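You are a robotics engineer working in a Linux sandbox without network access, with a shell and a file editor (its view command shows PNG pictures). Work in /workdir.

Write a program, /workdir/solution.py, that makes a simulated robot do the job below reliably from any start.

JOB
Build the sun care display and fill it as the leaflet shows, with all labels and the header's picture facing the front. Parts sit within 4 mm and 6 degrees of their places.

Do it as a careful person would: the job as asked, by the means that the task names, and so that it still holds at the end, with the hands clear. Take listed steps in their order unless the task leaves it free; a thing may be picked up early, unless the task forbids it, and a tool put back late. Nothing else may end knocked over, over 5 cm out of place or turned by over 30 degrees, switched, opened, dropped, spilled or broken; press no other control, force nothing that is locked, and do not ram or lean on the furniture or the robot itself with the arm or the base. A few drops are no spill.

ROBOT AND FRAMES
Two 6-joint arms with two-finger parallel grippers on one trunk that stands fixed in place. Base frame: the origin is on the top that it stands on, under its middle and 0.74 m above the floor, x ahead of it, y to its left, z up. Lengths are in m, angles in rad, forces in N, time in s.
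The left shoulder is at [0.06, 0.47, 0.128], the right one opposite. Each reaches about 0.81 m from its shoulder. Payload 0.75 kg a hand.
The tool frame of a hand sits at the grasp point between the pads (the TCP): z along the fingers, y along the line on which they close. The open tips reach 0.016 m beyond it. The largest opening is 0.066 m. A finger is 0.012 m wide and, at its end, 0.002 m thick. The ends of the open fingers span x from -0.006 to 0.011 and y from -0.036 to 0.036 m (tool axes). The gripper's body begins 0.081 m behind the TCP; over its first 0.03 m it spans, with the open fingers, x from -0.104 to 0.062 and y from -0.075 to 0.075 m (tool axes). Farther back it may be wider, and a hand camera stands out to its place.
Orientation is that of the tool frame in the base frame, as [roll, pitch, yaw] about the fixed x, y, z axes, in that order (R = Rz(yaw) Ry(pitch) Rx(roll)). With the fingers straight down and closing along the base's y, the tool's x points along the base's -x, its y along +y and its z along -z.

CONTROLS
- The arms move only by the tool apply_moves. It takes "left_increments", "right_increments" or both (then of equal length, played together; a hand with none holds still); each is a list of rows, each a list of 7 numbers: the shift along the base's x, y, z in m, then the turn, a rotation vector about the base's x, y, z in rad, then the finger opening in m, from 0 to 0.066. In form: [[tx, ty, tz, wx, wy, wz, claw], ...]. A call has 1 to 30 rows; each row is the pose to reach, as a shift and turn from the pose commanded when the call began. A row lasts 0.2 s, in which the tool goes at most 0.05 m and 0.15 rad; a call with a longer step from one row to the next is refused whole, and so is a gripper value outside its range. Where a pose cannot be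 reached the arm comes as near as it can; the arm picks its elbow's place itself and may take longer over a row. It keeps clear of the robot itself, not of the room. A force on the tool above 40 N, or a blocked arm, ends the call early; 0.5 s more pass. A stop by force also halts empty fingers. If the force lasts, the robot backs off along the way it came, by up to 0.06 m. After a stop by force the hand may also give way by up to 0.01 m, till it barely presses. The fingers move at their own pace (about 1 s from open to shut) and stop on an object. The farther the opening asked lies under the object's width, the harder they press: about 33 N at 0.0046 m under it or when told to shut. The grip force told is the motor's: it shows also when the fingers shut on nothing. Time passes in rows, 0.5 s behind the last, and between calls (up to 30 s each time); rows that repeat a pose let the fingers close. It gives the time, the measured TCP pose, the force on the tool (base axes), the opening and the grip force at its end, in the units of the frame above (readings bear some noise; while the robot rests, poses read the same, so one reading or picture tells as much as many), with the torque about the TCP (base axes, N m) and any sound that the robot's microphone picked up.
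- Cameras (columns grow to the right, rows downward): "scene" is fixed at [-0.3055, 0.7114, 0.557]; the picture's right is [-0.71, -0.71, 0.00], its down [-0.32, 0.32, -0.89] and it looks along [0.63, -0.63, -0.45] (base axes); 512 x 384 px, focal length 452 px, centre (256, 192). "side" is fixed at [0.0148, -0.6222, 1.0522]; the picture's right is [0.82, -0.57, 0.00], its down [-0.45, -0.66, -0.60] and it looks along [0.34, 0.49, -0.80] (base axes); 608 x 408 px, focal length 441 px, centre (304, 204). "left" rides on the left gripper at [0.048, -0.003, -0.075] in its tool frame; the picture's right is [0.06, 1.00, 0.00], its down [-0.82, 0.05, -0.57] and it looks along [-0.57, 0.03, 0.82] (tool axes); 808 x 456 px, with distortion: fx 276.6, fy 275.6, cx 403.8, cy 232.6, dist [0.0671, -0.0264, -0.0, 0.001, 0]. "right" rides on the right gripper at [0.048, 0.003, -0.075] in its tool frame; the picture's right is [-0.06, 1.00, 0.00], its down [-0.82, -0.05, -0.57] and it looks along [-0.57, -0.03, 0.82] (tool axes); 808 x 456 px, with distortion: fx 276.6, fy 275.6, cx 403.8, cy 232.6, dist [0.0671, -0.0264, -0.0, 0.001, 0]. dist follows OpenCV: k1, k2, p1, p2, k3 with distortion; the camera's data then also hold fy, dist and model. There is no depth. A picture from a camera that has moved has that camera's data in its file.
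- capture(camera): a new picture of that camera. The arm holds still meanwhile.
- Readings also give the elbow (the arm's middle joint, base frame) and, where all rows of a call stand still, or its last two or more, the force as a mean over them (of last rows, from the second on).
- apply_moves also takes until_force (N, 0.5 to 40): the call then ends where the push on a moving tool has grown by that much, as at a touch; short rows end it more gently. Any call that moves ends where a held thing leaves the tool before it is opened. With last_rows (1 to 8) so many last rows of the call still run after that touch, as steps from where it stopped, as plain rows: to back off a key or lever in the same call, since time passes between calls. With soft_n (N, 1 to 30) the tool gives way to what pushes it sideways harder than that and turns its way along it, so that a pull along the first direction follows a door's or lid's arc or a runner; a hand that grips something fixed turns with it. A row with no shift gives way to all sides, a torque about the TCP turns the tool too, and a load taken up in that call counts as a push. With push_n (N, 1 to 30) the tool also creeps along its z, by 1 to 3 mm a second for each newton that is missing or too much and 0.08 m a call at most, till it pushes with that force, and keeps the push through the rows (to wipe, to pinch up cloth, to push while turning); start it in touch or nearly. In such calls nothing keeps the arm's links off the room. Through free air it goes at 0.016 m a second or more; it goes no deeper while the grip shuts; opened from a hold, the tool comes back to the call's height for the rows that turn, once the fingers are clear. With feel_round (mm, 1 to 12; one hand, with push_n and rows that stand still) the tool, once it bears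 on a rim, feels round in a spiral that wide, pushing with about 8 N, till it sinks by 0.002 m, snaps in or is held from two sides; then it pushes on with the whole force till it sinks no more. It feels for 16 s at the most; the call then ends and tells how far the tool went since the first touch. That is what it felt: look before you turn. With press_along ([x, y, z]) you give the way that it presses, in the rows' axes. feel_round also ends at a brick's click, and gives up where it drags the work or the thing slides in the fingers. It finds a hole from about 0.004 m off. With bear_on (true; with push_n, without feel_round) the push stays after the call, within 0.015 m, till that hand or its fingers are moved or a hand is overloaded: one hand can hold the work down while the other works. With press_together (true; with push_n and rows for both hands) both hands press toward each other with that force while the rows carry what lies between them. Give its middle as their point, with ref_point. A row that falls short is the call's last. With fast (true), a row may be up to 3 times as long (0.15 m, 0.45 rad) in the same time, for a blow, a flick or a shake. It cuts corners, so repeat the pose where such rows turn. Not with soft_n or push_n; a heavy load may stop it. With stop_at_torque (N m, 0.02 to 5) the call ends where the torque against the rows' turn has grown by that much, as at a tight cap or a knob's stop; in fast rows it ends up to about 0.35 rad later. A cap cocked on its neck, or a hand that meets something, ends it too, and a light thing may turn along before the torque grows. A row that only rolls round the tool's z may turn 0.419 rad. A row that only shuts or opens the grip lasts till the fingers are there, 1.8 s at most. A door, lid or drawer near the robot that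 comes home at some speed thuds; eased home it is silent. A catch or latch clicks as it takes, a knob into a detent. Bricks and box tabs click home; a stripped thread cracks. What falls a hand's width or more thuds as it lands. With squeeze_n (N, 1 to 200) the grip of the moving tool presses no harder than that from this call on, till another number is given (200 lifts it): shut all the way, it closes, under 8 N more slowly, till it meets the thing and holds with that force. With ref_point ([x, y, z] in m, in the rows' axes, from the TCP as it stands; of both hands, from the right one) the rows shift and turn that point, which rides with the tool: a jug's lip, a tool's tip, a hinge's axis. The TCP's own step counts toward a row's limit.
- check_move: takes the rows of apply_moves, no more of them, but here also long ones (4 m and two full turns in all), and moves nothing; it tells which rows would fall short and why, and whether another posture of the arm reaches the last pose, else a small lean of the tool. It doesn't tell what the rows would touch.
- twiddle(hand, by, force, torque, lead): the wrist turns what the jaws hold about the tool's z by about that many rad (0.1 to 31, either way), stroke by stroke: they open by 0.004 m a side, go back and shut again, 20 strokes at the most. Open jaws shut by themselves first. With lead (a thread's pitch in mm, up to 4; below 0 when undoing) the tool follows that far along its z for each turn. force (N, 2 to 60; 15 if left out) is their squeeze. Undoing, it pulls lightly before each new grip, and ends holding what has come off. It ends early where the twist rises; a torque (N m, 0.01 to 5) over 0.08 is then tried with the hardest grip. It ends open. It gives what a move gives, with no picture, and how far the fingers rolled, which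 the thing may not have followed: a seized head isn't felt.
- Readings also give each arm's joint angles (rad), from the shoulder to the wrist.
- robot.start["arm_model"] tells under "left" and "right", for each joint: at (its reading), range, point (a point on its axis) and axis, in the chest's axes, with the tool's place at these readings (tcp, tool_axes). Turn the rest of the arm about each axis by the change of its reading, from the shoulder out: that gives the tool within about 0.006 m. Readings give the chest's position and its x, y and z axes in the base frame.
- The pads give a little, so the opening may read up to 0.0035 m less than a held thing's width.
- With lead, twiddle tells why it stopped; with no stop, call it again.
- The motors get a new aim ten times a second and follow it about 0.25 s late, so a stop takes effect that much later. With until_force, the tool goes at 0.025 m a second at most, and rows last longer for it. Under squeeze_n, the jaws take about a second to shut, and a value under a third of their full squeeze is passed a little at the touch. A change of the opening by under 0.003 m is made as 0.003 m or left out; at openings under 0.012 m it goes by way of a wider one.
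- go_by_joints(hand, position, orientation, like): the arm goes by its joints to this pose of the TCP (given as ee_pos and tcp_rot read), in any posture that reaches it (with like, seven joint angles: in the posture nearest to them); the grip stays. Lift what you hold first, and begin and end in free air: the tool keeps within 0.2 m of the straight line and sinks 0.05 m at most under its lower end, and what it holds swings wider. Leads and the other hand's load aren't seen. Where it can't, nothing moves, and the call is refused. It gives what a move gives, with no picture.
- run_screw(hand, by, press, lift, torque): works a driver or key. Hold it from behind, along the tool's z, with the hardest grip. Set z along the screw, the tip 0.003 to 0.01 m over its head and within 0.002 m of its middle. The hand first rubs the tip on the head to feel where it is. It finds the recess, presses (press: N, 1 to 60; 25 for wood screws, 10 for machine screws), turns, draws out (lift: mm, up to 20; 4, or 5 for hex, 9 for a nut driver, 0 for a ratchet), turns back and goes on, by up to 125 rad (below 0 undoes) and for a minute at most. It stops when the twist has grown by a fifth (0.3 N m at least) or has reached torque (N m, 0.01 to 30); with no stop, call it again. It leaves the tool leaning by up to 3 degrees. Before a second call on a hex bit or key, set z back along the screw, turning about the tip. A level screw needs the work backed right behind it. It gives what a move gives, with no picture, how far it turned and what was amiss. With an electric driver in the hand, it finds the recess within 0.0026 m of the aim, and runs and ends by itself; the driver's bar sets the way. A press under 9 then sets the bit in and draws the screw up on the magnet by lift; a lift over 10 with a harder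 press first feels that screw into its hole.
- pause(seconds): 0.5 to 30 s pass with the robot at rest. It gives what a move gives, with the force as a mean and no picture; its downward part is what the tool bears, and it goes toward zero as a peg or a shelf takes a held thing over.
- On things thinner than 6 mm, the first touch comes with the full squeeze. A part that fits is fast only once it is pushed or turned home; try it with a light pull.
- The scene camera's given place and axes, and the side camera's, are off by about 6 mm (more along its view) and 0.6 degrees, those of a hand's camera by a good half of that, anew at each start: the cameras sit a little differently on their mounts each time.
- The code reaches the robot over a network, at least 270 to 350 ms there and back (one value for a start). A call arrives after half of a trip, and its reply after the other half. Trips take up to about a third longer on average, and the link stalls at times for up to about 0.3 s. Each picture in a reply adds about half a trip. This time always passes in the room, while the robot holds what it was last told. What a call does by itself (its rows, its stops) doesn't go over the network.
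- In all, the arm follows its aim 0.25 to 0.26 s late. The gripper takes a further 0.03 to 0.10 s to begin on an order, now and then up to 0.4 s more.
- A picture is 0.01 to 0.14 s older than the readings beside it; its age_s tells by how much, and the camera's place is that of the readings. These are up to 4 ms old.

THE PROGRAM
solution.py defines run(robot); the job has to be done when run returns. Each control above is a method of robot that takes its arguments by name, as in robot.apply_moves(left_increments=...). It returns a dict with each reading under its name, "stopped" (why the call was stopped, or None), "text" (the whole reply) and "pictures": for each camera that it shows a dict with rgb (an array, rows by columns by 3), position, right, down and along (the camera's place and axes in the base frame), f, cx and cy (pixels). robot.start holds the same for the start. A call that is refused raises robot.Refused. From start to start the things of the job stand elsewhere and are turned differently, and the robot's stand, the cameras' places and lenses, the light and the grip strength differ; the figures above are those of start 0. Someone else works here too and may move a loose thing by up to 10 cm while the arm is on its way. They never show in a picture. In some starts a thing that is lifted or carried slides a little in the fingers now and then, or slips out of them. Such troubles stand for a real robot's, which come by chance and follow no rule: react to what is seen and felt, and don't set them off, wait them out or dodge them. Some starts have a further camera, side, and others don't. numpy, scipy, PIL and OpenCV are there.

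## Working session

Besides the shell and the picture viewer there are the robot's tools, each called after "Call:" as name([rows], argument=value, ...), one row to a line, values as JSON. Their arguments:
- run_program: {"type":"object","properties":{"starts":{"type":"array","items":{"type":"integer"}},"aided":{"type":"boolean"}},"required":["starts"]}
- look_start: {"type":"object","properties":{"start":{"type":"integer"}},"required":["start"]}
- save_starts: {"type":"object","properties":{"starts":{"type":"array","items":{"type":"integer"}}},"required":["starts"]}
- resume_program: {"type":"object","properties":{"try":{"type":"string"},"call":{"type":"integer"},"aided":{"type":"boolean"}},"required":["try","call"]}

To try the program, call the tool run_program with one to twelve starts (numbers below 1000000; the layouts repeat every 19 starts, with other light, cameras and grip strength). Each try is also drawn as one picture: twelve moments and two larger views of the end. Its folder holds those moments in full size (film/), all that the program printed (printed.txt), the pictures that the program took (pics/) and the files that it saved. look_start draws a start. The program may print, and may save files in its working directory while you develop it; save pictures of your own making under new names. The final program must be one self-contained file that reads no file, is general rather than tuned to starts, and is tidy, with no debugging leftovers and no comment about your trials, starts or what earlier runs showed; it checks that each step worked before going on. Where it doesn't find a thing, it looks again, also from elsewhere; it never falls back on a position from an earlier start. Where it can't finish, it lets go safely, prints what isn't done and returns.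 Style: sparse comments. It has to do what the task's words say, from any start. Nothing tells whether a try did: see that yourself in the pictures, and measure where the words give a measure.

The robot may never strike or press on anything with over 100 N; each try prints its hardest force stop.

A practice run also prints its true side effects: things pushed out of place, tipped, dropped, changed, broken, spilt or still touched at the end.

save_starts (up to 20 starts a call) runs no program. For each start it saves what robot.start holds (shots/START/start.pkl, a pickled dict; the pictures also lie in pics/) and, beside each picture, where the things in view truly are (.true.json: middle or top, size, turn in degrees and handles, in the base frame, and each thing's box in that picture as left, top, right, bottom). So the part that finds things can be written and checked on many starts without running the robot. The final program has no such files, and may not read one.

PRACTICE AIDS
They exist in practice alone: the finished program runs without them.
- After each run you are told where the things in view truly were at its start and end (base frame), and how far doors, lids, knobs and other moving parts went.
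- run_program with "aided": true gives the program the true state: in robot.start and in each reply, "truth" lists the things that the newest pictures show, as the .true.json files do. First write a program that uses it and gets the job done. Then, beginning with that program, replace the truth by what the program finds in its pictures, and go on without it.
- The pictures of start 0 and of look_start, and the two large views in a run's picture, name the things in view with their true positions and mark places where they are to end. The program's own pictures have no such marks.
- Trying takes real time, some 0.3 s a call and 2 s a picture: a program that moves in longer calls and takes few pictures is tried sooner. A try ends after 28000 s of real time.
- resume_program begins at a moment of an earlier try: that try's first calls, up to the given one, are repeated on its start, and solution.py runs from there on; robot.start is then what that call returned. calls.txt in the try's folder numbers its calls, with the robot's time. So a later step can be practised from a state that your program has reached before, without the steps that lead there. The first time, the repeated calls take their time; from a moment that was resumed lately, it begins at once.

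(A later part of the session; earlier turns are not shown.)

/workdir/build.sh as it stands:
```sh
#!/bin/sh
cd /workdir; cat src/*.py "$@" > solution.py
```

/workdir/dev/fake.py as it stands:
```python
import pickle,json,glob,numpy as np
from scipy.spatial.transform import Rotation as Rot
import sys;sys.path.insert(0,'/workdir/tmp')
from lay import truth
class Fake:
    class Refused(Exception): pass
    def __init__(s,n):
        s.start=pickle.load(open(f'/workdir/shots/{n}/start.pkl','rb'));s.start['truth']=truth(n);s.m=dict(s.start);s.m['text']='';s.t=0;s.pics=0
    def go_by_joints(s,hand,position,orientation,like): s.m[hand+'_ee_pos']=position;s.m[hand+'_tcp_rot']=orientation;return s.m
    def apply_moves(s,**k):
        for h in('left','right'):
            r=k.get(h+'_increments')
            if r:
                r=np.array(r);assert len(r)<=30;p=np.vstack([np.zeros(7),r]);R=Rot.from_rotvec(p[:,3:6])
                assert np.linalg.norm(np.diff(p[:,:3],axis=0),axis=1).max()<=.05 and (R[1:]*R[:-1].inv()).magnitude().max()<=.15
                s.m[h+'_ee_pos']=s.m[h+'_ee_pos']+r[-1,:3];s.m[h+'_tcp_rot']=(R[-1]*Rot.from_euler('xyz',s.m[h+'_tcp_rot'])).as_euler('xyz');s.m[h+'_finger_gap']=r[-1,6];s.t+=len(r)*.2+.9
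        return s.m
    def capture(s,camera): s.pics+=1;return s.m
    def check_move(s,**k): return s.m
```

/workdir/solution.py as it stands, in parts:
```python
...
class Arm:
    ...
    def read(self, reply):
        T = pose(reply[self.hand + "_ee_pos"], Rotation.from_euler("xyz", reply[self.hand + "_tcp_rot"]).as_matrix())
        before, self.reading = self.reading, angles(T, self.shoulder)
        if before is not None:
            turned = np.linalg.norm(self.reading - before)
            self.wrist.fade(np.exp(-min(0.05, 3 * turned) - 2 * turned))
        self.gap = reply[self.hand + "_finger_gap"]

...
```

```bash
cd /workdir; cat src/d_parts.py src/e_belief.py
```

```text
# ---------------------------------------------------------------- parts

X_AXIS, Y_AXIS = np.eye(3)[:2]
PAD = np.array([0.003, 0.0, 0.007])
LYING, ON_EDGE, PROPPED = [rx(90 * DEG)], [ry(90 * DEG)], [rx(-28 * DEG), rx(55 * DEG)]
GRIP = np.dtype([("pose", float, (4, 4)), ("width", float), ("cost", float)])


def grips(spot, across, width, leans, cost=0.0, rise=0.0):
    """Tool poses in a thing's frame, with the pads on a spot (mm) and leaning from upright about their line.

    A rise moves the spot toward the side that the hand comes from, for a thin thing that lies flat.
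    """
    found = []
    for lean in leans:
        for flip in (1, -1):
            z, y = turn(across * lean * DEG) @ -UP, across * flip
            T = pose((spot - rise * unit(z * [1, 1, 0])) * MM, np.c_[np.cross(y, z), y, z]) @ pose(-PAD)
            found.append((T, width * MM, cost + min((lean / 60) ** 2, 2) + 0.3 * (lean * flip > 0)))
    return found


def fan(most, step):
    return np.arange(-most, most + 1, step)


def round_grips(z, width, leans, cost=0.0):
    return [g for a in range(0, 180, 15) for g in grips((0, 0, z), rz(a * DEG) @ X_AXIS, width, leans, cost)]


SLANTS = np.outer((-1, 1), (40, 55, 70, 90, 112, 135)).ravel()


class Kind:
    """What is known of a kind of thing; lengths are given in mm.

    paint: points by colour. turns: in how many turns it looks right, 0 for any.
    lying: how else it can be set down. stray: how else it may come to rest after a fall.
    patch: points on a mark, plain points, and the ranges of their ratio in saturation on the front and the back.
    ink: how dark the lines of a round label are along their length. foot: how high it stands at first.
    tilt, lead: how far it is tipped (degrees) and held back to find its hole. snug: it seldom goes straight in.
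    """

    def __init__(self, name, shape, paint=None, grips=(), turns=1, lying=(), stray=(), patch=None, ink=None,
                 squeeze=16, foot=0, tilt=(5, 5), lead=(1.5, 1.5), snug=False):
        self.name, self.shape, self.turns = name, shape.done(), turns
        self.grips, self.patch, self.squeeze = np.array(list(grips), GRIP), patch, squeeze
        self.tilt, self.lead, self.snug = np.array(tilt, float), np.array(lead, float), snug
        self.ink = ink and np.array([list(line) for line in ink], float)
        self.round = shape.round = turns == 0 or ink is not None
        self.paint = {colour: points * MM for colour, points in (paint or {}).items()}
        self.colour = next(iter(self.paint), None)
        self.rests = np.array([pose(UP * foot * MM)] + [pose(R=R) @ pose(-shape.middle) for R in (*lying, *stray, *PROPPED)])
        self.lying = self.rests[1:1 + len(lying)]
        self.sole = shape.corners[shape.corners[:, 2] < shape.low[2] + 0.0004]
        self.hull = thinned(np.vstack([shape.corners, shape.points]), 0.016)
        front = np.flatnonzero(shape.points[:, 1] < shape.low[1] + 1e-4)[::3]
        self.rim = [(shape.points + step * shape.along)[front] * [1, 0, 1] for step in (0, MM)]
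        size = shape.high - shape.low
        margin = 0.025 * (size > 0.15 * size.max())
        cloud = np.random.default_rng(1).uniform(shape.low - margin, shape.high + margin, (3000, 3))
        self.halo = cloud[(np.abs(shape.distance(cloud) - 0.016) < 0.007) & (cloud[:, 2] > 0)][:40]


def look_alike(a, b):
    if {a.colour, b.colour} & {None, "pale"}:
        return a.colour == b.colour
    return abs(COLOURS[a.colour][0] - COLOURS[b.colour][0]) < COLOURS[a.colour][1] + COLOURS[b.colour][1]


def plinth_kind():
    shape = Shape(4).box(300, 170, 2, 26)
    shape.step = 2.5
    for x, r in ((0, 18), (62, 18), (-62, 18), (122, 13), (-122, 13)):
        shape.hole(ellipse(r, r, 26, x, -44))
    for x in (-118, 118):
        shape.hole(rectangle(x - 3.5, x + 3.5, 7.5, 48.5, 26))
    shape.hole(rectangle(-111, 111, 67.5, 72.5, 26))
    return Kind("plinth", shape, {"teal": lattice(np.linspace(-140, 140, 7), (-76, -15, 20, 58, 79), [26])})


def support_kind():
    shape = Shape(2).plate(mirrored([(20, 0), (20, 14), (28, 14), (28, 54), (14, 54), (14, 69), (12, 71)]), -2.9, 2.9)
    for half, z0, z1 in ((20, 0, 14), (28, 14, 54), (14, 54, 70)):
        shape.fill(*(rectangle(-half, half, -2.9, 2.9, z) for z in (z0, z1)))
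    held = grips((0, 0, 42), X_AXIS, 56, fan(60, 6), 0.3) + grips((0, 0, 46), Y_AXIS, 6, fan(30, 10))
    held += grips((0, 0, 40), X_AXIS, 56, SLANTS, 3, rise=7.2) + grips((0, 0, 42), Y_AXIS, 6, SLANTS, 3, rise=14)
    paint = {"pale": np.vstack([lattice((-14, 0, 14), [0], (6, 22, 34, 46)), lattice((-7, 7), [0], [63])])}
    return Kind("support", shape, paint, held, 2, LYING + ON_EDGE, squeeze=25, tilt=(6, 7), lead=(2.5, 2), snug=True)


def shelf_kind():
    shape = Shape(4).box(269.6, 55.6, 0, 14)
    shape.step = 2.5
    for s in (-1, 1):
        shape.hole(ellipse(18, 18, 14, s * 72)).hole(rectangle(s * 118 - 4, s * 118 + 4, -15, 15, 14))
    shape.hole(rectangle(-31, 31, -13, 13, 14))
    held = [g for x in (0, -30, 30, -60, 60) for g in grips((x, 0, 11), Y_AXIS, 56, fan(42, 7), abs(x) / 40)]
    held += [g for x in (-42.5, 42.5) for g in grips((x, 0, 15), X_AXIS, 23, fan(28, 7), 3)]
    held += [g for x in (0, -30, 30) for g in grips((x, 0, 3), Y_AXIS, 56, 180 + fan(42, 7), abs(x) / 40)]
    paint = {"cream": lattice((-129, -102, -43, 43, 102, 129), (-21, 0, 21), [14])}
    return Kind("shelf", shape, paint, held, 2, ON_EDGE, LYING, squeeze=28, tilt=(0, 0), lead=(3, 1))


def header_kind():
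    shape = Shape(4).plate(mirrored([(109.8, 0), (109.8, 205), (13, 205), (13, 191)]), -2, 2)
    for x0, x1, z0, z1 in ((-110, 110, 0, 191), (-110, -13, 191, 205), (13, 110, 191, 205)):
        shape.fill(*(rectangle(x0, x1, -2, 2, z) for z in (z0, z1)))
    held = grips((0, 0, 178), Y_AXIS, 4, fan(56, 7))
    held += [g for x in (-28, 28, -60, 60) for g in grips((x, 0, 190), Y_AXIS, 4, fan(70, 7), abs(x) / 20)]
    paint = {"sky": lattice(np.linspace(-98, 98, 6), [-2], (45, 62, 80, 155, 196))}
    return Kind("header", shape, paint, held, squeeze=33, foot=6, tilt=(2.2, 3), lead=(1.5, 2), snug=True)


def topper_kind():
    arc = [(29.8 * np.cos(a), 23 + 29.8 * np.sin(a)) for a in np.linspace(0, np.pi, 25)]
    outline, shape = [(29.8, 0)] + arc + [(-29.8, 0)], Shape(2)
    for y0, y1 in ((-6, -2.65), (2.65, 6)):
        shape.plate(outline, y0, y1)
    shape.fill(*(np.array([(x, y, z) for x, z in outline]) for y in (-6, 6)))
    paint = {"gold": np.vstack([lattice((-20, 0, 20), [0], (18, 34)), [[0, 0, 46]]])}
    held = grips((0, 0, 39), Y_AXIS, 12, fan(63, 7)) + grips((0, 0, 21), X_AXIS, 60, SLANTS, 3, rise=4.5)
    rolled = [ry(a * DEG) for a in (40, 80, 120, 150, 180)]
    return Kind("topper", shape, paint, held, 2, LYING, rolled, squeeze=25, tilt=(8, 6), lead=(0, -2), snug=True)


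def tube_kind(colour):
    rings = [(16, 16, 0), (16, 16, 18), (16.2, 16.1, 19), (16.6, 15.7, 32), (17.9, 14.6, 46), (19.6, 12.1, 62),
             (21.8, 8.4, 80), (23.8, 4.2, 95), (25.1, 1, 105.7), (25.1, 1, 112.2)]
    shape = Shape().lathe([rings[:5], rings[4:7], rings[6:]], (2, 8))
    paint = {colour: np.vstack([lattice((-9, 9), [0], (28, 60)), lattice((-15, 0, 15), [0], (74, 86, 98))])}
    held = grips((0, 0, 98), X_AXIS, 48, fan(60, 10), 0.3) + grips((0, 0, 106), Y_AXIS, 8, fan(50, 10))
    held += [g for a in fan(40, 10) for g in grips((0, 0, 36), rz(a * DEG) @ X_AXIS, 33, SLANTS, 5)]
    patch = lattice(fan(10, 5), [0], range(43, 68, 4)), lattice(fan(12, 6), [0], (75, 77, 89, 91)), (0, 0.5), (0.72, 1.3)
    for points in patch[:2]:
        a, b = (np.interp(points[:, 2], np.array(rings)[:, 2], np.array(rings)[:, k]) for k in (0, 1))
        points[:, 1] = -b * np.sqrt(1 - (points[:, 0] / a) ** 2)
    return Kind(colour + " tube", shape, paint, held, lying=[rx(97 * DEG)], stray=[ry(85 * DEG)], patch=patch)


def bottle_kind(name, paint, ink):
    body, cap = [(15.4, 0), (16.9, 2), (16.9, 62.3), (12, 70.3)], [(12, 70.3), (11.9, 87.3), (10.9, 88.3)]
    shape = Shape().lathe([[(r, r, z) for r, z in section] for section in (body, cap)], [3])
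    held = round_grips(80, 24, fan(72, 12)) + round_grips(52, 34, SLANTS, 2.5)
    return Kind(name, shape, paint, held, lying=LYING, ink=ink)


def carton_kind():
    held = grips((0, 0, 68), Y_AXIS, 24, fan(60, 10)) + grips((0, 0, 68), X_AXIS, 60, fan(60, 10), 1.5)
    held += grips((0, 0, 46), X_AXIS, 60, SLANTS, 3) + grips((0, 0, 46), Y_AXIS, 24, SLANTS, 3)
    paint = {"lilac": lattice((-22, 0, 22), (-5, 5), (8, 30, 52, 74))}
    patch = lattice(fan(12, 6), [-12], (12, 15, 18)), lattice(fan(24, 12), [-12], (30, 41, 52)), (1.28, 4), (0, 0.6)
    return Kind("carton", Shape().box(59.7, 23.8, 0, 82.2), paint, held, lying=LYING + ON_EDGE, patch=patch, squeeze=14)


def balm_kind():
    profile = (11.2, 0), (11.7, 1), (11.7, 40), (11.9, 42), (11.9, 69.3), (10.9, 70.3)
    shape = Shape().lathe([[(r, r, z) for r, z in profile]])
    paint = {"pink": lattice((-4, 4), (-4, 4), (6, 34, 52, 64))}
    patch = *(lattice((-4, 0, 4), [-11.4], z) for z in (range(22, 28), (10, 13, 33, 36, 57, 60))), (0, 0.8), (0, 0)
    held = round_grips(59, 24, fan(72, 12)) + round_grips(42, 24, SLANTS, 2.5)
    return Kind("lip balm", shape, paint, held, turns=0, lying=LYING, patch=patch)


def leaflet_kind():
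    def sheet(xs, heights, y=0.0):
        return lattice(xs, [y], heights) @ rx(-30 * DEG).T + 7 * UP

    rings = [sheet((-210, 210), (0, 297), y)[[0, 2, 3, 1]] for y in (2, 0)]
    shape = Shape(6).skin(rings).fill(rings[1], rectangle(-210, 210, 0, 190, 0))
    teal = [sheet(np.linspace(48, 156, 5), (16, 39)), sheet((-185, -165, -145, -50, 50), [206]), sheet((-120, -85), [19])]
    pale = [sheet((-180, -30, 20, 185), (25, 65)), sheet((-105, 0, 105), (140, 230))]
    return Kind("leaflet", shape, {"teal": np.vstack(teal), "pale": np.vstack(pale)})


ALOE = ("0000023333431147621234333331113433443100000", "0000256545664246522565333564246755554210000",
        "0000000001343223431134433432149841111110000", "0000000014775347973478655553248831111000000")
AFTER_SUN = ("0012333221014677544664100133223320013332210", "0245555665323553003663113676445542137730000",
             "0001111111111000000000011100111122110011111", "0001246666666434775213798435996434897310000")
PLINTH, SUPPORT, SHELF, HEADER, TOPPER = plinth_kind(), support_kind(), shelf_kind(), header_kind(), topper_kind()
CARTON, BALM, LEAFLET = carton_kind(), balm_kind(), leaflet_kind()
TUBES = [tube_kind(colour) for colour in ("yellow", "orange", "blue")]
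GREEN = bottle_kind("green bottle", {"green": lattice((-7, 7), (-7, 7), (10, 26, 42, 58))}, ALOE)
WHITE = bottle_kind("white bottle", {"teal": lattice((-5, 5), (-5, 5), (76, 85)),
                                     "pale": lattice((-7, 7), [0], (10, 24))}, AFTER_SUN)
HOLDER = Kind("part holder", Shape(4).box(244, 80, 0, 22),
              {"wood": lattice(np.linspace(-112, 112, 7), (-33, 33), [20]), "gold": TOPPER.paint["gold"] / MM + [65, 0, 14]})
STAND = Kind("board holder", Shape(4).box(244, 90, 0, 22), turns=2)
BALL = Kind("ball", Shape(8).box(176, 110, 0, 110), {"magenta": lattice((-45, 0, 45), (-20, 20), (40, 75))}, turns=2)


# ---------------------------------------------------------------- what is where

class Belief:
    """A Kalman filter over a tree of frames."""

    def __init__(self):
        self.frames, self.P = [], np.zeros((0, 0))

    def relate(self, base, frame):
        """A frame's pose as seen from another, and how it hangs on the state."""
        T = frame.T
        if base is None:
            return T, adjoint(inv(T)) @ frame.slopes()
        return inv(base.T) @ T, adjoint(inv(T)) @ (frame.slopes() - base.slopes())

    def doubt(self, base, frame):
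        H = self.relate(base, frame)[1]
        return H @ self.P @ H.T

    def update(self, H, info, pull, floor=0.0):
        gain = self.P @ H.T @ np.linalg.inv(np.eye(len(H)) + info @ (H @ self.P @ H.T + floor))
        x = gain @ pull
        self.P -= gain @ info @ H @ self.P
        self.P = (self.P + self.P.T) / 2
        for frame in self.frames:
            frame.correct(x[frame.slot])

    def see(self, arm, frame, fit):
        seen, H = self.relate(arm.camera, frame)
        H = np.vstack([H, np.eye(len(self.P))[arm.lens.slot][:3]])
        self.update(H, fit.info, fit.pull - fit.info[:, :6] @ offset(fit.X, seen), np.pad(spread(0.1, 0.06), (0, 3)))

    def assume(self, base, frame, X, doubt):
        """Takes in that a frame has the pose X as seen from another."""
        seen, H = self.relate(base, frame)
        info = np.linalg.inv(doubt)
        self.update(H, info, info @ offset(seen, X))


class Frame:
    """A pose relative to a parent frame, or to the robot's base if there is none."""

    def __init__(self, belief, parent=None, local=np.eye(4), doubt=spread(0.01, 0.01)):
        self.belief, self.slot = belief, slice(len(belief.P), len(belief.P) + 6)
        belief.frames.append(self)
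        belief.P = np.pad(belief.P, (0, 6))
        self.put(parent, local, doubt)

    @property
    def T(self):
        return self.local if self.parent is None else self.parent.T @ self.local

    def own_slopes(self):
        return adjoint(self.T)

    def slopes(self):
        J, frame = np.zeros((6, len(self.belief.P))), self
        while frame is not None:
            J[:, frame.slot], frame = frame.own_slopes(), frame.parent
        return J

    def correct(self, x):
        self.local = self.local @ nudge(x)

    def put(self, parent, local, doubt):
        """Starts afresh, forgetting what was known of the pose."""
        self.parent, self.local = parent, local
        P = self.belief.P
        P[self.slot], P[:, self.slot] = 0, 0
        P[self.slot, self.slot] = doubt

    def loosen(self, doubt):
        self.belief.P[self.slot, self.slot] += doubt

    def hang_on(self, parent):
        self.local, H = self.belief.relate(parent, self)
        F = np.eye(len(self.belief.P))
        F[self.slot] = H
        self.belief.P, self.parent = F @ self.belief.P @ F.T, parent


class Errors(Frame):
    """Six small unknown numbers."""

    def __init__(self, belief, deviations, parent=None):
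        self.x, self.prior = np.zeros(6), np.diag(np.square(deviations))
        super().__init__(belief, parent, None, self.prior)

    def correct(self, x):
        self.x = self.x + x

    def fade(self, keep):
        self.x = self.x * keep
        self.belief.P[self.slot] *= keep
        self.belief.P[:, self.slot] *= keep
        self.loosen((1 - keep ** 2) * self.prior)


class JointErrors(Errors):
    """How far an arm's joints are from their readings. Its pose is the tool's."""

    def __init__(self, belief, arm, parent, degrees):
        self.arm = arm
        super().__init__(belief, np.array(degrees) * DEG, parent)

    @property
    def T(self):
        return self.arm.tool

    def own_slopes(self):
        T = frames(self.arm.q + np.vstack([np.zeros(6), np.eye(6) * 1e-5]), self.arm.shoulder)[0]
        D = T[1:] @ inv(T[0]) / 1e-5
        return np.array([D[:, 0, 3], D[:, 1, 3], D[:, 2, 3], D[:, 2, 1], D[:, 0, 2], D[:, 1, 0]])
```

```bash
cd /workdir; echo '{}' > tmp/cfg.json; ./build.sh dev/tail.py; python3 -c "import ast;ast.parse(open('solution.py').read())"; timeout 500 python3 dev/dry.py 3 2>&1 | tail -8
```

```text
3 786s p196 cpu68 sup:Lw56 sup:L she:R hea:R top:L gre:R car:Rw60 whi:R yel:R ora:R blu:R lip:L lip:R
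```

Call:
run_program(starts=[100,101,102,103,104,105,106,107,108,109,110,111], aided=false)

```text
start 100: the program ran to its end; ended at 1656 s after 633 calls; force stops 0; side effects: none; picture: runs/027_start100/film.png
truly, at the start (base frame, m): shelf support middle [0.36, 0.402, 0.044], turned -80.0 degrees; shelf support middle [0.37, 0.343, 0.044], turned -80.0 degrees; display shelf middle [0.078, -0.229, 0.007], turned -114.0 degrees; header board middle [0.518, 0.176, 0.108], turned -91.0 degrees; sun topper middle [0.387, 0.249, 0.04], turned -80.0 degrees; yellow tester tube middle [0.269, -0.458, 0.056], turned -124.0 degrees; orange tester tube middle [0.442, -0.266, 0.056], turned 136.0 degrees; blue tester tube middle [0.433, -0.4, 0.056], turned 96.0 degrees; green tester bottle middle [0.325, -0.244, 0.044], turned 65.0 degrees; white tester bottle middle [0.486, -0.029, 0.044], turned 146.0 degrees; cooling mask carton middle [0.326, -0.335, 0.041], turned -74.0 degrees; lip balm stick middle [0.412, -0.131, 0.035], turned 77.0 degrees; lip balm stick middle [0.404, -0.195, 0.035], turned 55.0 degrees; display plinth middle [0.285, -0.02, 0.013], turned -90.0 degrees; slotted part holder middle [0.376, 0.313, 0.011], turned -80.0 degrees; slotted board holder middle [0.522, 0.176, 0.011], turned -91.0 degrees
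truly, at the end (base frame, m): shelf support middle [0.313, -0.138, 0.048], turned -90.0 degrees; shelf support middle [0.313, 0.098, 0.048], turned -90.0 degrees; display shelf middle [0.313, -0.019, 0.073], turned 90.0 degrees; header board middle [0.355, -0.02, 0.109], turned -90.0 degrees; sun topper middle [0.355, -0.02, 0.211], turned -90.0 degrees; yellow tester tube middle [0.24, 0.042, 0.07], turned -90.0 degrees; orange tester tube middle [0.241, -0.019, 0.07], turned -90.0 degrees; blue tester tube middle [0.241, -0.081, 0.07], turned -90.0 degrees; green tester bottle middle [0.312, 0.053, 0.115], turned -92.0 degrees; white tester bottle middle [0.314, -0.091, 0.115], turned -89.0 degrees; cooling mask carton middle [0.313, -0.019, 0.112], turned -90.0 degrees; lip balm stick middle [0.24, 0.102, 0.049], turned -136.0 degrees; lip balm stick middle [0.241, -0.141, 0.049], turned 55.0 degrees; pink rugby ball middle [0.58, 0.44, 0.056], turned 93.0 degrees; slotted part holder middle [0.376, 0.312, 0.011], turned -80.0 degrees
TROUBLE:0 ENTER:15 RELOCATE:0 left the:0 INDUCED:0 DRAG:0 calls 633 pics 263 t 1656 cpu 285 done 13

start 101: the program ran to its end; ended at 1376 s after 555 calls; force stops 0; side effects: none; picture: runs/027_start101/film.png
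truly, at the start (base frame, m): shelf support middle [0.267, 0.347, 0.044], turned -54.0 degrees; shelf support middle [0.302, 0.298, 0.044], turned -54.0 degrees; display shelf middle [0.507, -0.389, 0.007], turned 90.0 degrees; header board middle [0.506, 0.123, 0.108], turned -96.0 degrees; sun topper middle [0.357, 0.221, 0.04], turned -54.0 degrees; yellow tester tube middle [0.356, -0.337, 0.056], turned 175.0 degrees; orange tester tube middle [0.176, -0.281, 0.056], turned 138.0 degrees; blue tester tube middle [0.28, -0.377, 0.056], turned -122.0 degrees; green tester bottle middle [0.46, -0.6, 0.044], turned -43.0 degrees; white tester bottle middle [0.425, -0.376, 0.044], turned -7.0 degrees; cooling mask carton middle [0.302, -0.447, 0.041], turned -180.0 degrees; lip balm stick middle [0.289, -0.308, 0.035], turned 32.0 degrees; lip balm stick middle [0.615, -0.065, 0.035], turned -68.0 degrees; slotted board holder middle [0.51, 0.123, 0.011], turned -96.0 degrees; slotted part holder middle [0.319, 0.273, 0.011], turned -54.0 degrees; display plinth middle [0.335, -0.07, 0.013], turned -90.0 degrees
truly, at the end (base frame, m): shelf support middle [0.363, -0.188, 0.048], turned 90.0 degrees; shelf support middle [0.363, 0.048, 0.048], turned -90.0 degrees; display shelf middle [0.363, -0.069, 0.073], turned 90.0 degrees; header board middle [0.405, -0.069, 0.109], turned -90.0 degrees; sun topper middle [0.405, -0.069, 0.211], turned -90.0 degrees; yellow tester tube middle [0.291, -0.008, 0.07], turned -90.0 degrees; orange tester tube middle [0.291, -0.069, 0.07], turned -90.0 degrees; blue tester tube middle [0.291, -0.131, 0.07], turned -90.0 degrees; green tester bottle middle [0.362, 0.004, 0.115], turned -91.0 degrees; white tester bottle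 middle [0.363, -0.141, 0.115], turned -90.0 degrees; cooling mask carton middle [0.363, -0.068, 0.112], turned -90.0 degrees; lip balm stick middle [0.291, -0.192, 0.049], turned 61.0 degrees; lip balm stick middle [0.291, 0.053, 0.049], turned -103.0 degrees; sun stick carton middle [0.24, 0.8, 0.009], turned 7.0 degrees
TROUBLE:0 ENTER:19 RELOCATE:0 left the:0 INDUCED:0 DRAG:0 calls 555 pics 243 t 1376 cpu 244 done 13

start 102: the program ran to its end; ended at 1263 s after 500 calls; force stops 0; side effects: none; picture: runs/027_start102/film.png
truly, at the start (base frame, m): shelf support middle [0.355, 0.4, 0.044], turned -64.0 degrees; shelf support middle [0.381, 0.346, 0.044], turned -64.0 degrees; display shelf middle [0.277, -0.374, 0.007], turned -84.0 degrees; header board middle [0.553, 0.144, 0.108], turned -93.0 degrees; sun topper middle [0.423, 0.26, 0.04], turned -64.0 degrees; yellow tester tube middle [0.472, -0.133, 0.056], turned -155.0 degrees; orange tester tube middle [0.583, -0.098, 0.056], turned 151.0 degrees; blue tester tube middle [0.094, -0.26, 0.056], turned -90.0 degrees; green tester bottle middle [0.42, -0.536, 0.044], turned -140.0 degrees; white tester bottle middle [0.439, -0.304, 0.044], turned 3.0 degrees; cooling mask carton middle [0.489, -0.195, 0.041], turned 171.0 degrees; lip balm stick middle [0.479, -0.408, 0.035], turned -50.0 degrees; lip balm stick middle [0.515, -0.25, 0.035], turned -39.0 degrees; display plinth middle [0.335, -0.02, 0.013], turned -90.0 degrees; slotted part holder middle [0.394, 0.319, 0.011], turned -64.0 degrees; slotted board holder middle [0.557, 0.143, 0.011], turned -93.0 degrees
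truly, at the end (base frame, m): shelf support middle [0.363, -0.138, 0.048], turned -90.0 degrees; shelf support middle [0.363, 0.098, 0.048], turned 90.0 degrees; display shelf middle [0.363, -0.019, 0.073], turned 90.0 degrees; header board middle [0.405, -0.021, 0.109], turned -90.0 degrees; sun topper middle [0.405, -0.02, 0.211], turned -90.0 degrees; yellow tester tube middle [0.292, 0.042, 0.07], turned -91.0 degrees; orange tester tube middle [0.291, -0.019, 0.07], turned -90.0 degrees; blue tester tube middle [0.291, -0.081, 0.07], turned -90.0 degrees; green tester bottle middle [0.362, 0.053, 0.115], turned -91.0 degrees; white tester bottle middle [0.363, -0.091, 0.115], turned -91.0 degrees; cooling mask carton middle [0.363, -0.019, 0.112], turned -90.0 degrees; lip balm stick middle [0.291, 0.103, 0.049], turned 46.0 degrees; lip balm stick middle [0.29, -0.143, 0.049], turned 0.0 degrees; slotted part holder middle [0.395, 0.319, 0.011], turned -64.0 degrees
TROUBLE:0 ENTER:13 RELOCATE:0 left the:0 INDUCED:0 DRAG:0 calls 500 pics 218 t 1263 cpu 236 done 13

start 103: the program ran to its end; ended at 1398 s after 521 calls; force stops 0; side effects: none; picture: runs/027_start103/film.png
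truly, at the start (base frame, m): shelf support middle [0.326, 0.433, 0.044], turned -89.0 degrees; shelf support middle [0.326, 0.373, 0.044], turned -89.0 degrees; display shelf middle [0.193, -0.322, 0.007], turned 94.0 degrees; header board middle [0.557, 0.137, 0.108], turned -88.0 degrees; sun topper middle [0.327, 0.278, 0.04], turned -89.0 degrees; yellow tester tube middle [0.346, -0.477, 0.056], turned 166.0 degrees; orange tester tube middle [0.479, -0.093, 0.056], turned 68.0 degrees; blue tester tube middle [0.492, -0.286, 0.056], turned 63.0 degrees; green tester bottle middle [0.331, -0.246, 0.044], turned -149.0 degrees; white tester bottle middle [0.422, -0.334, 0.044], turned 2.0 degrees; cooling mask carton middle [0.426, -0.558, 0.041], turned -128.0 degrees; lip balm stick middle [0.498, -0.404, 0.035], turned 171.0 degrees; lip balm stick middle [0.571, -0.051, 0.035], turned 76.0 degrees; display plinth middle [0.335, -0.02, 0.013], turned -90.0 degrees; slotted part holder middle [0.326, 0.343, 0.011], turned -89.0 degrees; slotted board holder middle [0.561, 0.137, 0.011], turned -88.0 degrees
truly, at the end (base frame, m): shelf support middle [0.363, -0.138, 0.048], turned -90.0 degrees; shelf support middle [0.363, 0.099, 0.048], turned -90.0 degrees; display shelf middle [0.364, -0.02, 0.073], turned -90.0 degrees; header board middle [0.405, -0.02, 0.109], turned -90.0 degrees; sun topper middle [0.405, -0.02, 0.211], turned 90.0 degrees; yellow tester tube middle [0.29, 0.042, 0.07], turned -90.0 degrees; orange tester tube middle [0.291, -0.019, 0.07], turned -90.0 degrees; blue tester tube middle [0.291, -0.081, 0.07], turned -90.0 degrees; green tester bottle middle [0.363, 0.052, 0.115], turned -91.0 degrees; white tester bottle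 middle [0.365, -0.092, 0.115], turned -90.0 degrees; cooling mask carton middle [0.364, -0.019, 0.112], turned -90.0 degrees; lip balm stick middle [0.291, -0.142, 0.049], turned -142.0 degrees; lip balm stick middle [0.292, 0.102, 0.049], turned 53.0 degrees; slotted part holder middle [0.326, 0.343, 0.011], turned -89.0 degrees
TROUBLE:0 ENTER:15 RELOCATE:0 left the:0 INDUCED:0 DRAG:0 calls 521 pics 226 t 1398 cpu 236 done 13

start 104: the program ran to its end; ended at 1292 s after 528 calls; force stops 0; side effects: none; picture: runs/027_start104/film.png
truly, at the start (base frame, m): shelf support middle [0.275, 0.321, 0.044], turned -75.0 degrees; shelf support middle [0.29, 0.263, 0.044], turned -75.0 degrees; display shelf middle [0.278, -0.441, 0.007], turned -92.0 degrees; header board middle [0.539, 0.135, 0.108], turned -69.0 degrees; sun topper middle [0.315, 0.171, 0.04], turned -75.0 degrees; yellow tester tube middle [0.157, -0.281, 0.056], turned -129.0 degrees; orange tester tube middle [0.376, -0.306, 0.056], turned -1.0 degrees; blue tester tube middle [0.415, -0.473, 0.056], turned 168.0 degrees; green tester bottle middle [0.563, -0.125, 0.044], turned -145.0 degrees; white tester bottle middle [0.492, -0.103, 0.044], turned 33.0 degrees; cooling mask carton middle [0.143, -0.067, 0.041], turned 157.0 degrees; lip balm stick middle [0.516, -0.398, 0.035], turned -168.0 degrees; lip balm stick middle [0.384, -0.416, 0.035], turned -12.0 degrees; display plinth middle [0.335, -0.07, 0.013], turned -90.0 degrees; slotted part holder middle [0.298, 0.234, 0.011], turned -75.0 degrees; leaflet middle [0.664, -0.42, 0.133], turned -90.0 degrees
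truly, at the end (base frame, m): shelf support middle [0.363, -0.188, 0.048], turned -90.0 degrees; shelf support middle [0.363, 0.048, 0.048], turned 90.0 degrees; display shelf middle [0.363, -0.07, 0.073], turned 90.0 degrees; header board middle [0.405, -0.07, 0.109], turned -90.0 degrees; sun topper middle [0.405, -0.071, 0.211], turned -90.0 degrees; yellow tester tube middle [0.291, -0.008, 0.07], turned -90.0 degrees; orange tester tube middle [0.29, -0.07, 0.07], turned -90.0 degrees; blue tester tube middle [0.291, -0.131, 0.07], turned -90.0 degrees; green tester bottle middle [0.363, 0.002, 0.115], turned -92.0 degrees; white tester bottle middle [0.364, -0.142, 0.115], turned -90.0 degrees; cooling mask carton middle [0.363, -0.07, 0.112], turned -90.0 degrees; lip balm stick middle [0.292, 0.052, 0.049], turned -67.0 degrees; lip balm stick middle [0.291, -0.191, 0.049], turned 41.0 degrees; sun stick carton middle [0.24, 0.8, 0.009], turned 7.0 degrees
TROUBLE:0 ENTER:14 RELOCATE:0 left the:0 INDUCED:0 DRAG:0 calls 528 pics 233 t 1292 cpu 246 done 13

start 105: the program ran to its end; ended at 1227 s after 485 calls; force stops 0; side effects: none; picture: runs/027_start105/film.png
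truly, at the start (base frame, m): shelf support middle [0.376, 0.398, 0.044], turned -118.0 degrees; shelf support middle [0.347, 0.346, 0.044], turned -118.0 degrees; display shelf middle [0.269, -0.386, 0.007], turned -91.0 degrees; header board middle [0.58, 0.116, 0.108], turned -57.0 degrees; sun topper middle [0.302, 0.262, 0.04], turned -118.0 degrees; yellow tester tube middle [0.34, -0.394, 0.056], turned -113.0 degrees; orange tester tube middle [0.473, -0.166, 0.056], turned 117.0 degrees; blue tester tube middle [0.468, -0.5, 0.056], turned 56.0 degrees; green tester bottle middle [0.094, -0.105, 0.044], turned 142.0 degrees; white tester bottle middle [0.484, -0.417, 0.044], turned 42.0 degrees; cooling mask carton middle [0.488, -0.271, 0.041], turned -147.0 degrees; lip balm stick middle [0.184, -0.285, 0.035], turned -157.0 degrees; lip balm stick middle [0.39, -0.27, 0.035], turned 6.0 degrees; display plinth middle [0.335, -0.02, 0.013], turned -90.0 degrees; slotted part holder middle [0.333, 0.319, 0.011], turned -118.0 degrees; slotted board holder middle [0.583, 0.118, 0.011], turned -57.0 degrees
truly, at the end (base frame, m): shelf support middle [0.363, -0.138, 0.048], turned -90.0 degrees; shelf support middle [0.363, 0.098, 0.048], turned -90.0 degrees; display shelf middle [0.363, -0.021, 0.073], turned 90.0 degrees; header board middle [0.405, -0.02, 0.109], turned -90.0 degrees; sun topper middle [0.405, -0.02, 0.211], turned 90.0 degrees; yellow tester tube middle [0.291, 0.043, 0.07], turned -90.0 degrees; orange tester tube middle [0.292, -0.02, 0.07], turned -90.0 degrees; blue tester tube middle [0.291, -0.081, 0.07], turned -90.0 degrees; green tester bottle middle [0.362, 0.051, 0.115], turned -90.0 degrees; white tester bottle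 middle [0.363, -0.093, 0.115], turned -90.0 degrees; cooling mask carton middle [0.363, -0.02, 0.112], turned -90.0 degrees; lip balm stick middle [0.291, -0.141, 0.049], turned 52.0 degrees; lip balm stick middle [0.291, 0.103, 0.049], turned 93.0 degrees; slotted part holder middle [0.333, 0.319, 0.011], turned -118.0 degrees
TROUBLE:0 ENTER:14 RELOCATE:0 left the:0 INDUCED:0 DRAG:0 calls 485 pics 212 t 1227 cpu 223 done 13

start 106: the program ran to its end; ended at 1595 s after 620 calls; force stops 0; side effects: none; picture: runs/027_start106/film.png
truly, at the start (base frame, m): shelf support middle [0.208, 0.363, 0.044], turned -86.0 degrees; shelf support middle [0.212, 0.303, 0.044], turned -86.0 degrees; display shelf middle [0.212, -0.339, 0.007], turned -92.0 degrees; header board middle [0.54, 0.065, 0.108], turned -121.0 degrees; sun topper middle [0.218, 0.209, 0.04], turned -86.0 degrees; yellow tester tube middle [0.032, -0.091, 0.056], turned -81.0 degrees; orange tester tube middle [0.351, -0.239, 0.056], turned 159.0 degrees; blue tester tube middle [0.373, -0.452, 0.056], turned -102.0 degrees; green tester bottle middle [0.03, -0.24, 0.044], turned 28.0 degrees; white tester bottle middle [0.426, -0.166, 0.044], turned -115.0 degrees; cooling mask carton middle [0.274, -0.522, 0.041], turned -145.0 degrees; lip balm stick middle [0.37, -0.543, 0.035], turned -10.0 degrees; lip balm stick middle [0.406, -0.305, 0.035], turned -124.0 degrees; display plinth middle [0.285, -0.02, 0.013], turned -90.0 degrees; slotted part holder middle [0.214, 0.273, 0.011], turned -86.0 degrees; slotted board holder middle [0.543, 0.063, 0.011], turned -121.0 degrees
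truly, at the end (base frame, m): shelf support middle [0.313, -0.138, 0.048], turned 90.0 degrees; shelf support middle [0.313, 0.098, 0.048], turned -90.0 degrees; display shelf middle [0.313, -0.019, 0.073], turned 90.0 degrees; header board middle [0.355, -0.02, 0.109], turned -90.0 degrees; sun topper middle [0.355, -0.02, 0.211], turned 90.0 degrees; yellow tester tube middle [0.241, 0.043, 0.07], turned -91.0 degrees; orange tester tube middle [0.241, -0.019, 0.07], turned -91.0 degrees; blue tester tube middle [0.241, -0.081, 0.07], turned -90.0 degrees; green tester bottle middle [0.312, 0.053, 0.115], turned -92.0 degrees; white tester bottle middle [0.313, -0.09, 0.115], turned -89.0 degrees; cooling mask carton middle [0.313, -0.019, 0.112], turned -91.0 degrees; lip balm stick middle [0.241, -0.141, 0.049], turned 66.0 degrees; lip balm stick middle [0.242, 0.102, 0.049], turned 156.0 degrees; pink rugby ball middle [0.58, 0.44, 0.056], turned 93.0 degrees
TROUBLE:0 ENTER:20 RELOCATE:0 left the:0 INDUCED:0 DRAG:0 calls 620 pics 267 t 1595 cpu 273 done 13

start 107: the program ran to its end; ended at 1850 s after 715 calls; force stops 0; side effects: none; picture: runs/027_start107/film.png
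truly, at the start (base frame, m): shelf support middle [0.369, 0.318, 0.044], turned -115.0 degrees; shelf support middle [0.343, 0.264, 0.044], turned -115.0 degrees; display shelf middle [0.265, -0.405, 0.007], turned 89.0 degrees; header board middle [0.619, 0.044, 0.108], turned -73.0 degrees; sun topper middle [0.303, 0.178, 0.04], turned -115.0 degrees; yellow tester tube middle [0.525, -0.453, 0.056], turned 82.0 degrees; orange tester tube middle [0.527, -0.182, 0.056], turned -138.0 degrees; blue tester tube middle [0.426, -0.532, 0.056], turned 79.0 degrees; green tester bottle middle [0.427, -0.444, 0.044], turned -127.0 degrees; white tester bottle middle [0.15, -0.336, 0.044], turned -140.0 degrees; cooling mask carton middle [0.352, -0.394, 0.041], turned -159.0 degrees; lip balm stick middle [0.072, -0.334, 0.035], turned 55.0 degrees; lip balm stick middle [0.425, -0.283, 0.035], turned -5.0 degrees; display plinth middle [0.335, -0.07, 0.013], turned -90.0 degrees; slotted part holder middle [0.331, 0.237, 0.011], turned -115.0 degrees; slotted board holder middle [0.623, 0.045, 0.011], turned -73.0 degrees
truly, at the end (base frame, m): shelf support middle [0.363, -0.188, 0.048], turned -90.0 degrees; shelf support middle [0.363, 0.048, 0.048], turned -90.0 degrees; display shelf middle [0.363, -0.07, 0.073], turned -90.0 degrees; header board middle [0.405, -0.069, 0.109], turned -90.0 degrees; sun topper middle [0.405, -0.069, 0.211], turned -90.0 degrees; yellow tester tube middle [0.291, -0.007, 0.07], turned -89.0 degrees; orange tester tube middle [0.291, -0.069, 0.07], turned -90.0 degrees; blue tester tube middle [0.291, -0.133, 0.07], turned -90.0 degrees; green tester bottle middle [0.364, 0.002, 0.115], turned -92.0 degrees; white tester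 bottle middle [0.363, -0.143, 0.115], turned -91.0 degrees; cooling mask carton middle [0.363, -0.071, 0.112], turned -90.0 degrees; lip balm stick middle [0.292, -0.192, 0.049], turned -115.0 degrees; lip balm stick middle [0.292, 0.052, 0.049], turned 69.0 degrees; sun stick carton middle [0.24, 0.8, 0.009], turned 7.0 degrees
TROUBLE:2 ENTER:19 RELOCATE:2 left the:2 INDUCED:0 DRAG:0 calls 715 pics 303 t 1850 cpu 325 done 13

start 108: the program ran to its end; ended at 1480 s after 556 calls; force stops 0; side effects: none; picture: runs/027_start108/film.png
truly, at the start (base frame, m): shelf support middle [0.354, 0.434, 0.044], turned -107.0 degrees; shelf support middle [0.337, 0.377, 0.044], turned -107.0 degrees; display shelf middle [0.083, -0.192, 0.007], turned 85.0 degrees; header board middle [0.52, 0.178, 0.108], turned -62.0 degrees; sun topper middle [0.309, 0.286, 0.04], turned -107.0 degrees; yellow tester tube middle [0.45, -0.38, 0.056], turned -107.0 degrees; orange tester tube middle [0.285, -0.304, 0.056], turned 119.0 degrees; blue tester tube middle [0.358, -0.22, 0.056], turned 58.0 degrees; green tester bottle middle [0.444, -0.026, 0.044], turned 103.0 degrees; white tester bottle middle [0.371, -0.376, 0.044], turned 0.0 degrees; cooling mask carton middle [0.253, -0.423, 0.041], turned 128.0 degrees; lip balm stick middle [0.404, -0.438, 0.035], turned -2.0 degrees; lip balm stick middle [0.278, -0.226, 0.035], turned 106.0 degrees; display plinth middle [0.285, 0.03, 0.013], turned -90.0 degrees; slotted board holder middle [0.523, 0.18, 0.011], turned -62.0 degrees; slotted part holder middle [0.328, 0.348, 0.011], turned -107.0 degrees
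truly, at the end (base frame, m): shelf support middle [0.313, -0.088, 0.048], turned -90.0 degrees; shelf support middle [0.313, 0.148, 0.048], turned -90.0 degrees; display shelf middle [0.313, 0.03, 0.073], turned 90.0 degrees; header board middle [0.355, 0.03, 0.109], turned -90.0 degrees; sun topper middle [0.356, 0.03, 0.211], turned 90.0 degrees; yellow tester tube middle [0.242, 0.092, 0.07], turned -89.0 degrees; orange tester tube middle [0.241, 0.031, 0.07], turned -90.0 degrees; blue tester tube middle [0.241, -0.031, 0.07], turned -90.0 degrees; green tester bottle middle [0.313, 0.101, 0.115], turned -89.0 degrees; white tester bottle middle [0.313, -0.041, 0.115], turned -90.0 degrees; cooling mask carton middle [0.313, 0.031, 0.112], turned -90.0 degrees; lip balm stick middle [0.241, -0.091, 0.049], turned 51.0 degrees; lip balm stick middle [0.242, 0.152, 0.049], turned 98.0 degrees; slotted part holder middle [0.328, 0.348, 0.011], turned -107.0 degrees; pink rugby ball middle [0.579, 0.494, 0.056], turned 93.0 degrees
TROUBLE:1 ENTER:14 RELOCATE:1 left the:0 INDUCED:0 DRAG:0 calls 556 pics 239 t 1480 cpu 281 done 13

start 109: the program ran to its end; ended at 1782 s after 667 calls; force stops 0; side effects: none; picture: runs/027_start109/film.png
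truly, at the start (base frame, m): shelf support middle [0.277, 0.358, 0.044], turned -81.0 degrees; shelf support middle [0.287, 0.299, 0.044], turned -81.0 degrees; display shelf middle [0.107, -0.305, 0.007], turned -5.0 degrees; header board middle [0.471, 0.076, 0.108], turned -70.0 degrees; sun topper middle [0.302, 0.205, 0.04], turned -81.0 degrees; yellow tester tube middle [0.409, -0.233, 0.056], turned -83.0 degrees; orange tester tube middle [0.471, -0.277, 0.056], turned -177.0 degrees; blue tester tube middle [0.439, -0.348, 0.056], turned 95.0 degrees; green tester bottle middle [0.385, -0.508, 0.044], turned 58.0 degrees; white tester bottle middle [0.436, -0.092, 0.044], turned -143.0 degrees; cooling mask carton middle [0.51, -0.145, 0.041], turned -11.0 degrees; lip balm stick middle [0.292, -0.426, 0.035], turned -125.0 degrees; lip balm stick middle [0.138, -0.199, 0.035], turned -94.0 degrees; display plinth middle [0.285, -0.07, 0.013], turned -90.0 degrees; slotted board holder middle [0.475, 0.078, 0.011], turned -70.0 degrees; slotted part holder middle [0.292, 0.269, 0.011], turned -81.0 degrees
truly, at the end (base frame, m): shelf support middle [0.313, -0.188, 0.048], turned -90.0 degrees; shelf support middle [0.313, 0.048, 0.048], turned -90.0 degrees; display shelf middle [0.313, -0.07, 0.073], turned -90.0 degrees; header board middle [0.355, -0.07, 0.109], turned -90.0 degrees; sun topper middle [0.355, -0.07, 0.211], turned -90.0 degrees; yellow tester tube middle [0.241, -0.007, 0.07], turned -90.0 degrees; orange tester tube middle [0.241, -0.069, 0.07], turned -91.0 degrees; blue tester tube middle [0.241, -0.131, 0.07], turned -90.0 degrees; green tester bottle middle [0.312, 0.002, 0.115], turned -91.0 degrees; white tester bottle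 middle [0.314, -0.142, 0.115], turned -91.0 degrees; cooling mask carton middle [0.312, -0.069, 0.112], turned -90.0 degrees; lip balm stick middle [0.241, 0.052, 0.049], turned -120.0 degrees; lip balm stick middle [0.241, -0.191, 0.049], turned 99.0 degrees; leaflet middle [0.614, -0.42, 0.133], turned -90.0 degrees; sun stick carton middle [0.19, 0.8, 0.009], turned 7.0 degrees
TROUBLE:3 ENTER:18 RELOCATE:2 left the:2 INDUCED:0 DRAG:0 calls 667 pics 285 t 1782 cpu 322 done 13

start 110: the program ran to its end; ended at 1338 s after 528 calls; force stops 0; side effects: none; picture: runs/027_start110/film.png
truly, at the start (base frame, m): shelf support middle [0.444, 0.38, 0.044], turned -102.0 degrees; shelf support middle [0.432, 0.321, 0.044], turned -102.0 degrees; display shelf middle [0.326, -0.407, 0.007], turned -164.0 degrees; header board middle [0.579, 0.128, 0.108], turned -90.0 degrees; sun topper middle [0.412, 0.228, 0.04], turned -102.0 degrees; yellow tester tube middle [0.501, -0.426, 0.056], turned -86.0 degrees; orange tester tube middle [0.422, -0.261, 0.056], turned -135.0 degrees; blue tester tube middle [0.494, -0.528, 0.056], turned -27.0 degrees; green tester bottle middle [0.511, -0.246, 0.044], turned 39.0 degrees; white tester bottle middle [0.572, -0.092, 0.044], turned 8.0 degrees; cooling mask carton middle [0.127, -0.22, 0.041], turned -74.0 degrees; lip balm stick middle [0.353, -0.215, 0.035], turned -60.0 degrees; lip balm stick middle [0.201, 0.033, 0.035], turned -58.0 degrees; display plinth middle [0.335, -0.02, 0.013], turned -90.0 degrees; slotted part holder middle [0.426, 0.292, 0.011], turned -102.0 degrees; slotted board holder middle [0.583, 0.128, 0.011], turned -90.0 degrees
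truly, at the end (base frame, m): shelf support middle [0.363, -0.138, 0.048], turned -90.0 degrees; shelf support middle [0.363, 0.098, 0.048], turned 90.0 degrees; display shelf middle [0.364, -0.019, 0.073], turned 90.0 degrees; header board middle [0.405, -0.02, 0.109], turned -90.0 degrees; sun topper middle [0.405, -0.021, 0.211], turned -90.0 degrees; yellow tester tube middle [0.292, 0.042, 0.07], turned -90.0 degrees; orange tester tube middle [0.291, -0.019, 0.07], turned -91.0 degrees; blue tester tube middle [0.291, -0.081, 0.07], turned -90.0 degrees; green tester bottle middle [0.364, 0.053, 0.115], turned -91.0 degrees; white tester bottle middle [0.363, -0.091, 0.115], turned -91.0 degrees; cooling mask carton middle [0.364, -0.018, 0.112], turned -90.0 degrees; lip balm stick middle [0.291, -0.142, 0.049], turned -57.0 degrees; lip balm stick middle [0.291, 0.102, 0.049], turned -23.0 degrees
TROUBLE:0 ENTER:15 RELOCATE:0 left the:0 INDUCED:0 DRAG:0 calls 528 pics 230 t 1338 cpu 239 done 13

start 111: the program ran to its end; ended at 1261 s after 483 calls; force stops 0; side effects: none; picture: runs/027_start111/film.png
truly, at the start (base frame, m): shelf support middle [0.248, 0.335, 0.044], turned -79.0 degrees; shelf support middle [0.259, 0.276, 0.044], turned -79.0 degrees; display shelf middle [0.256, -0.509, 0.007], turned 79.0 degrees; header board middle [0.573, 0.055, 0.108], turned -112.0 degrees; sun topper middle [0.277, 0.183, 0.04], turned -79.0 degrees; yellow tester tube middle [0.398, -0.441, 0.056], turned 6.0 degrees; orange tester tube middle [0.412, -0.583, 0.056], turned 17.0 degrees; blue tester tube middle [0.14, -0.079, 0.056], turned -120.0 degrees; green tester bottle middle [0.432, -0.517, 0.044], turned 80.0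 degrees; white tester bottle middle [0.215, -0.323, 0.044], turned 144.0 degrees; cooling mask carton middle [0.341, -0.278, 0.041], turned -141.0 degrees; lip balm stick middle [0.412, -0.358, 0.035], turned 135.0 degrees; lip balm stick middle [0.487, -0.191, 0.035], turned 141.0 degrees; display plinth middle [0.335, -0.07, 0.013], turned -90.0 degrees; slotted part holder middle [0.265, 0.247, 0.011], turned -79.0 degrees; slotted board holder middle [0.577, 0.054, 0.011], turned -112.0 degrees
truly, at the end (base frame, m): shelf support middle [0.363, -0.188, 0.048], turned 90.0 degrees; shelf support middle [0.363, 0.048, 0.048], turned 90.0 degrees; display shelf middle [0.363, -0.069, 0.073], turned -90.0 degrees; header board middle [0.405, -0.069, 0.109], turned -90.0 degrees; sun topper middle [0.405, -0.069, 0.211], turned -90.0 degrees; yellow tester tube middle [0.291, -0.007, 0.07], turned -90.0 degrees; orange tester tube middle [0.291, -0.07, 0.07], turned -90.0 degrees; blue tester tube middle [0.292, -0.132, 0.07], turned -90.0 degrees; green tester bottle middle [0.363, 0.003, 0.115], turned -92.0 degrees; white tester bottle middle [0.364, -0.141, 0.115], turned -91.0 degrees; cooling mask carton middle [0.363, -0.069, 0.112], turned -90.0 degrees; lip balm stick middle [0.291, -0.192, 0.049], turned -177.0 degrees; lip balm stick middle [0.291, 0.052, 0.049], turned 9.0 degrees
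TROUBLE:0 ENTER:15 RELOCATE:0 left the:0 INDUCED:0 DRAG:0 calls 483 pics 210 t 1261 cpu 225 done 13
```

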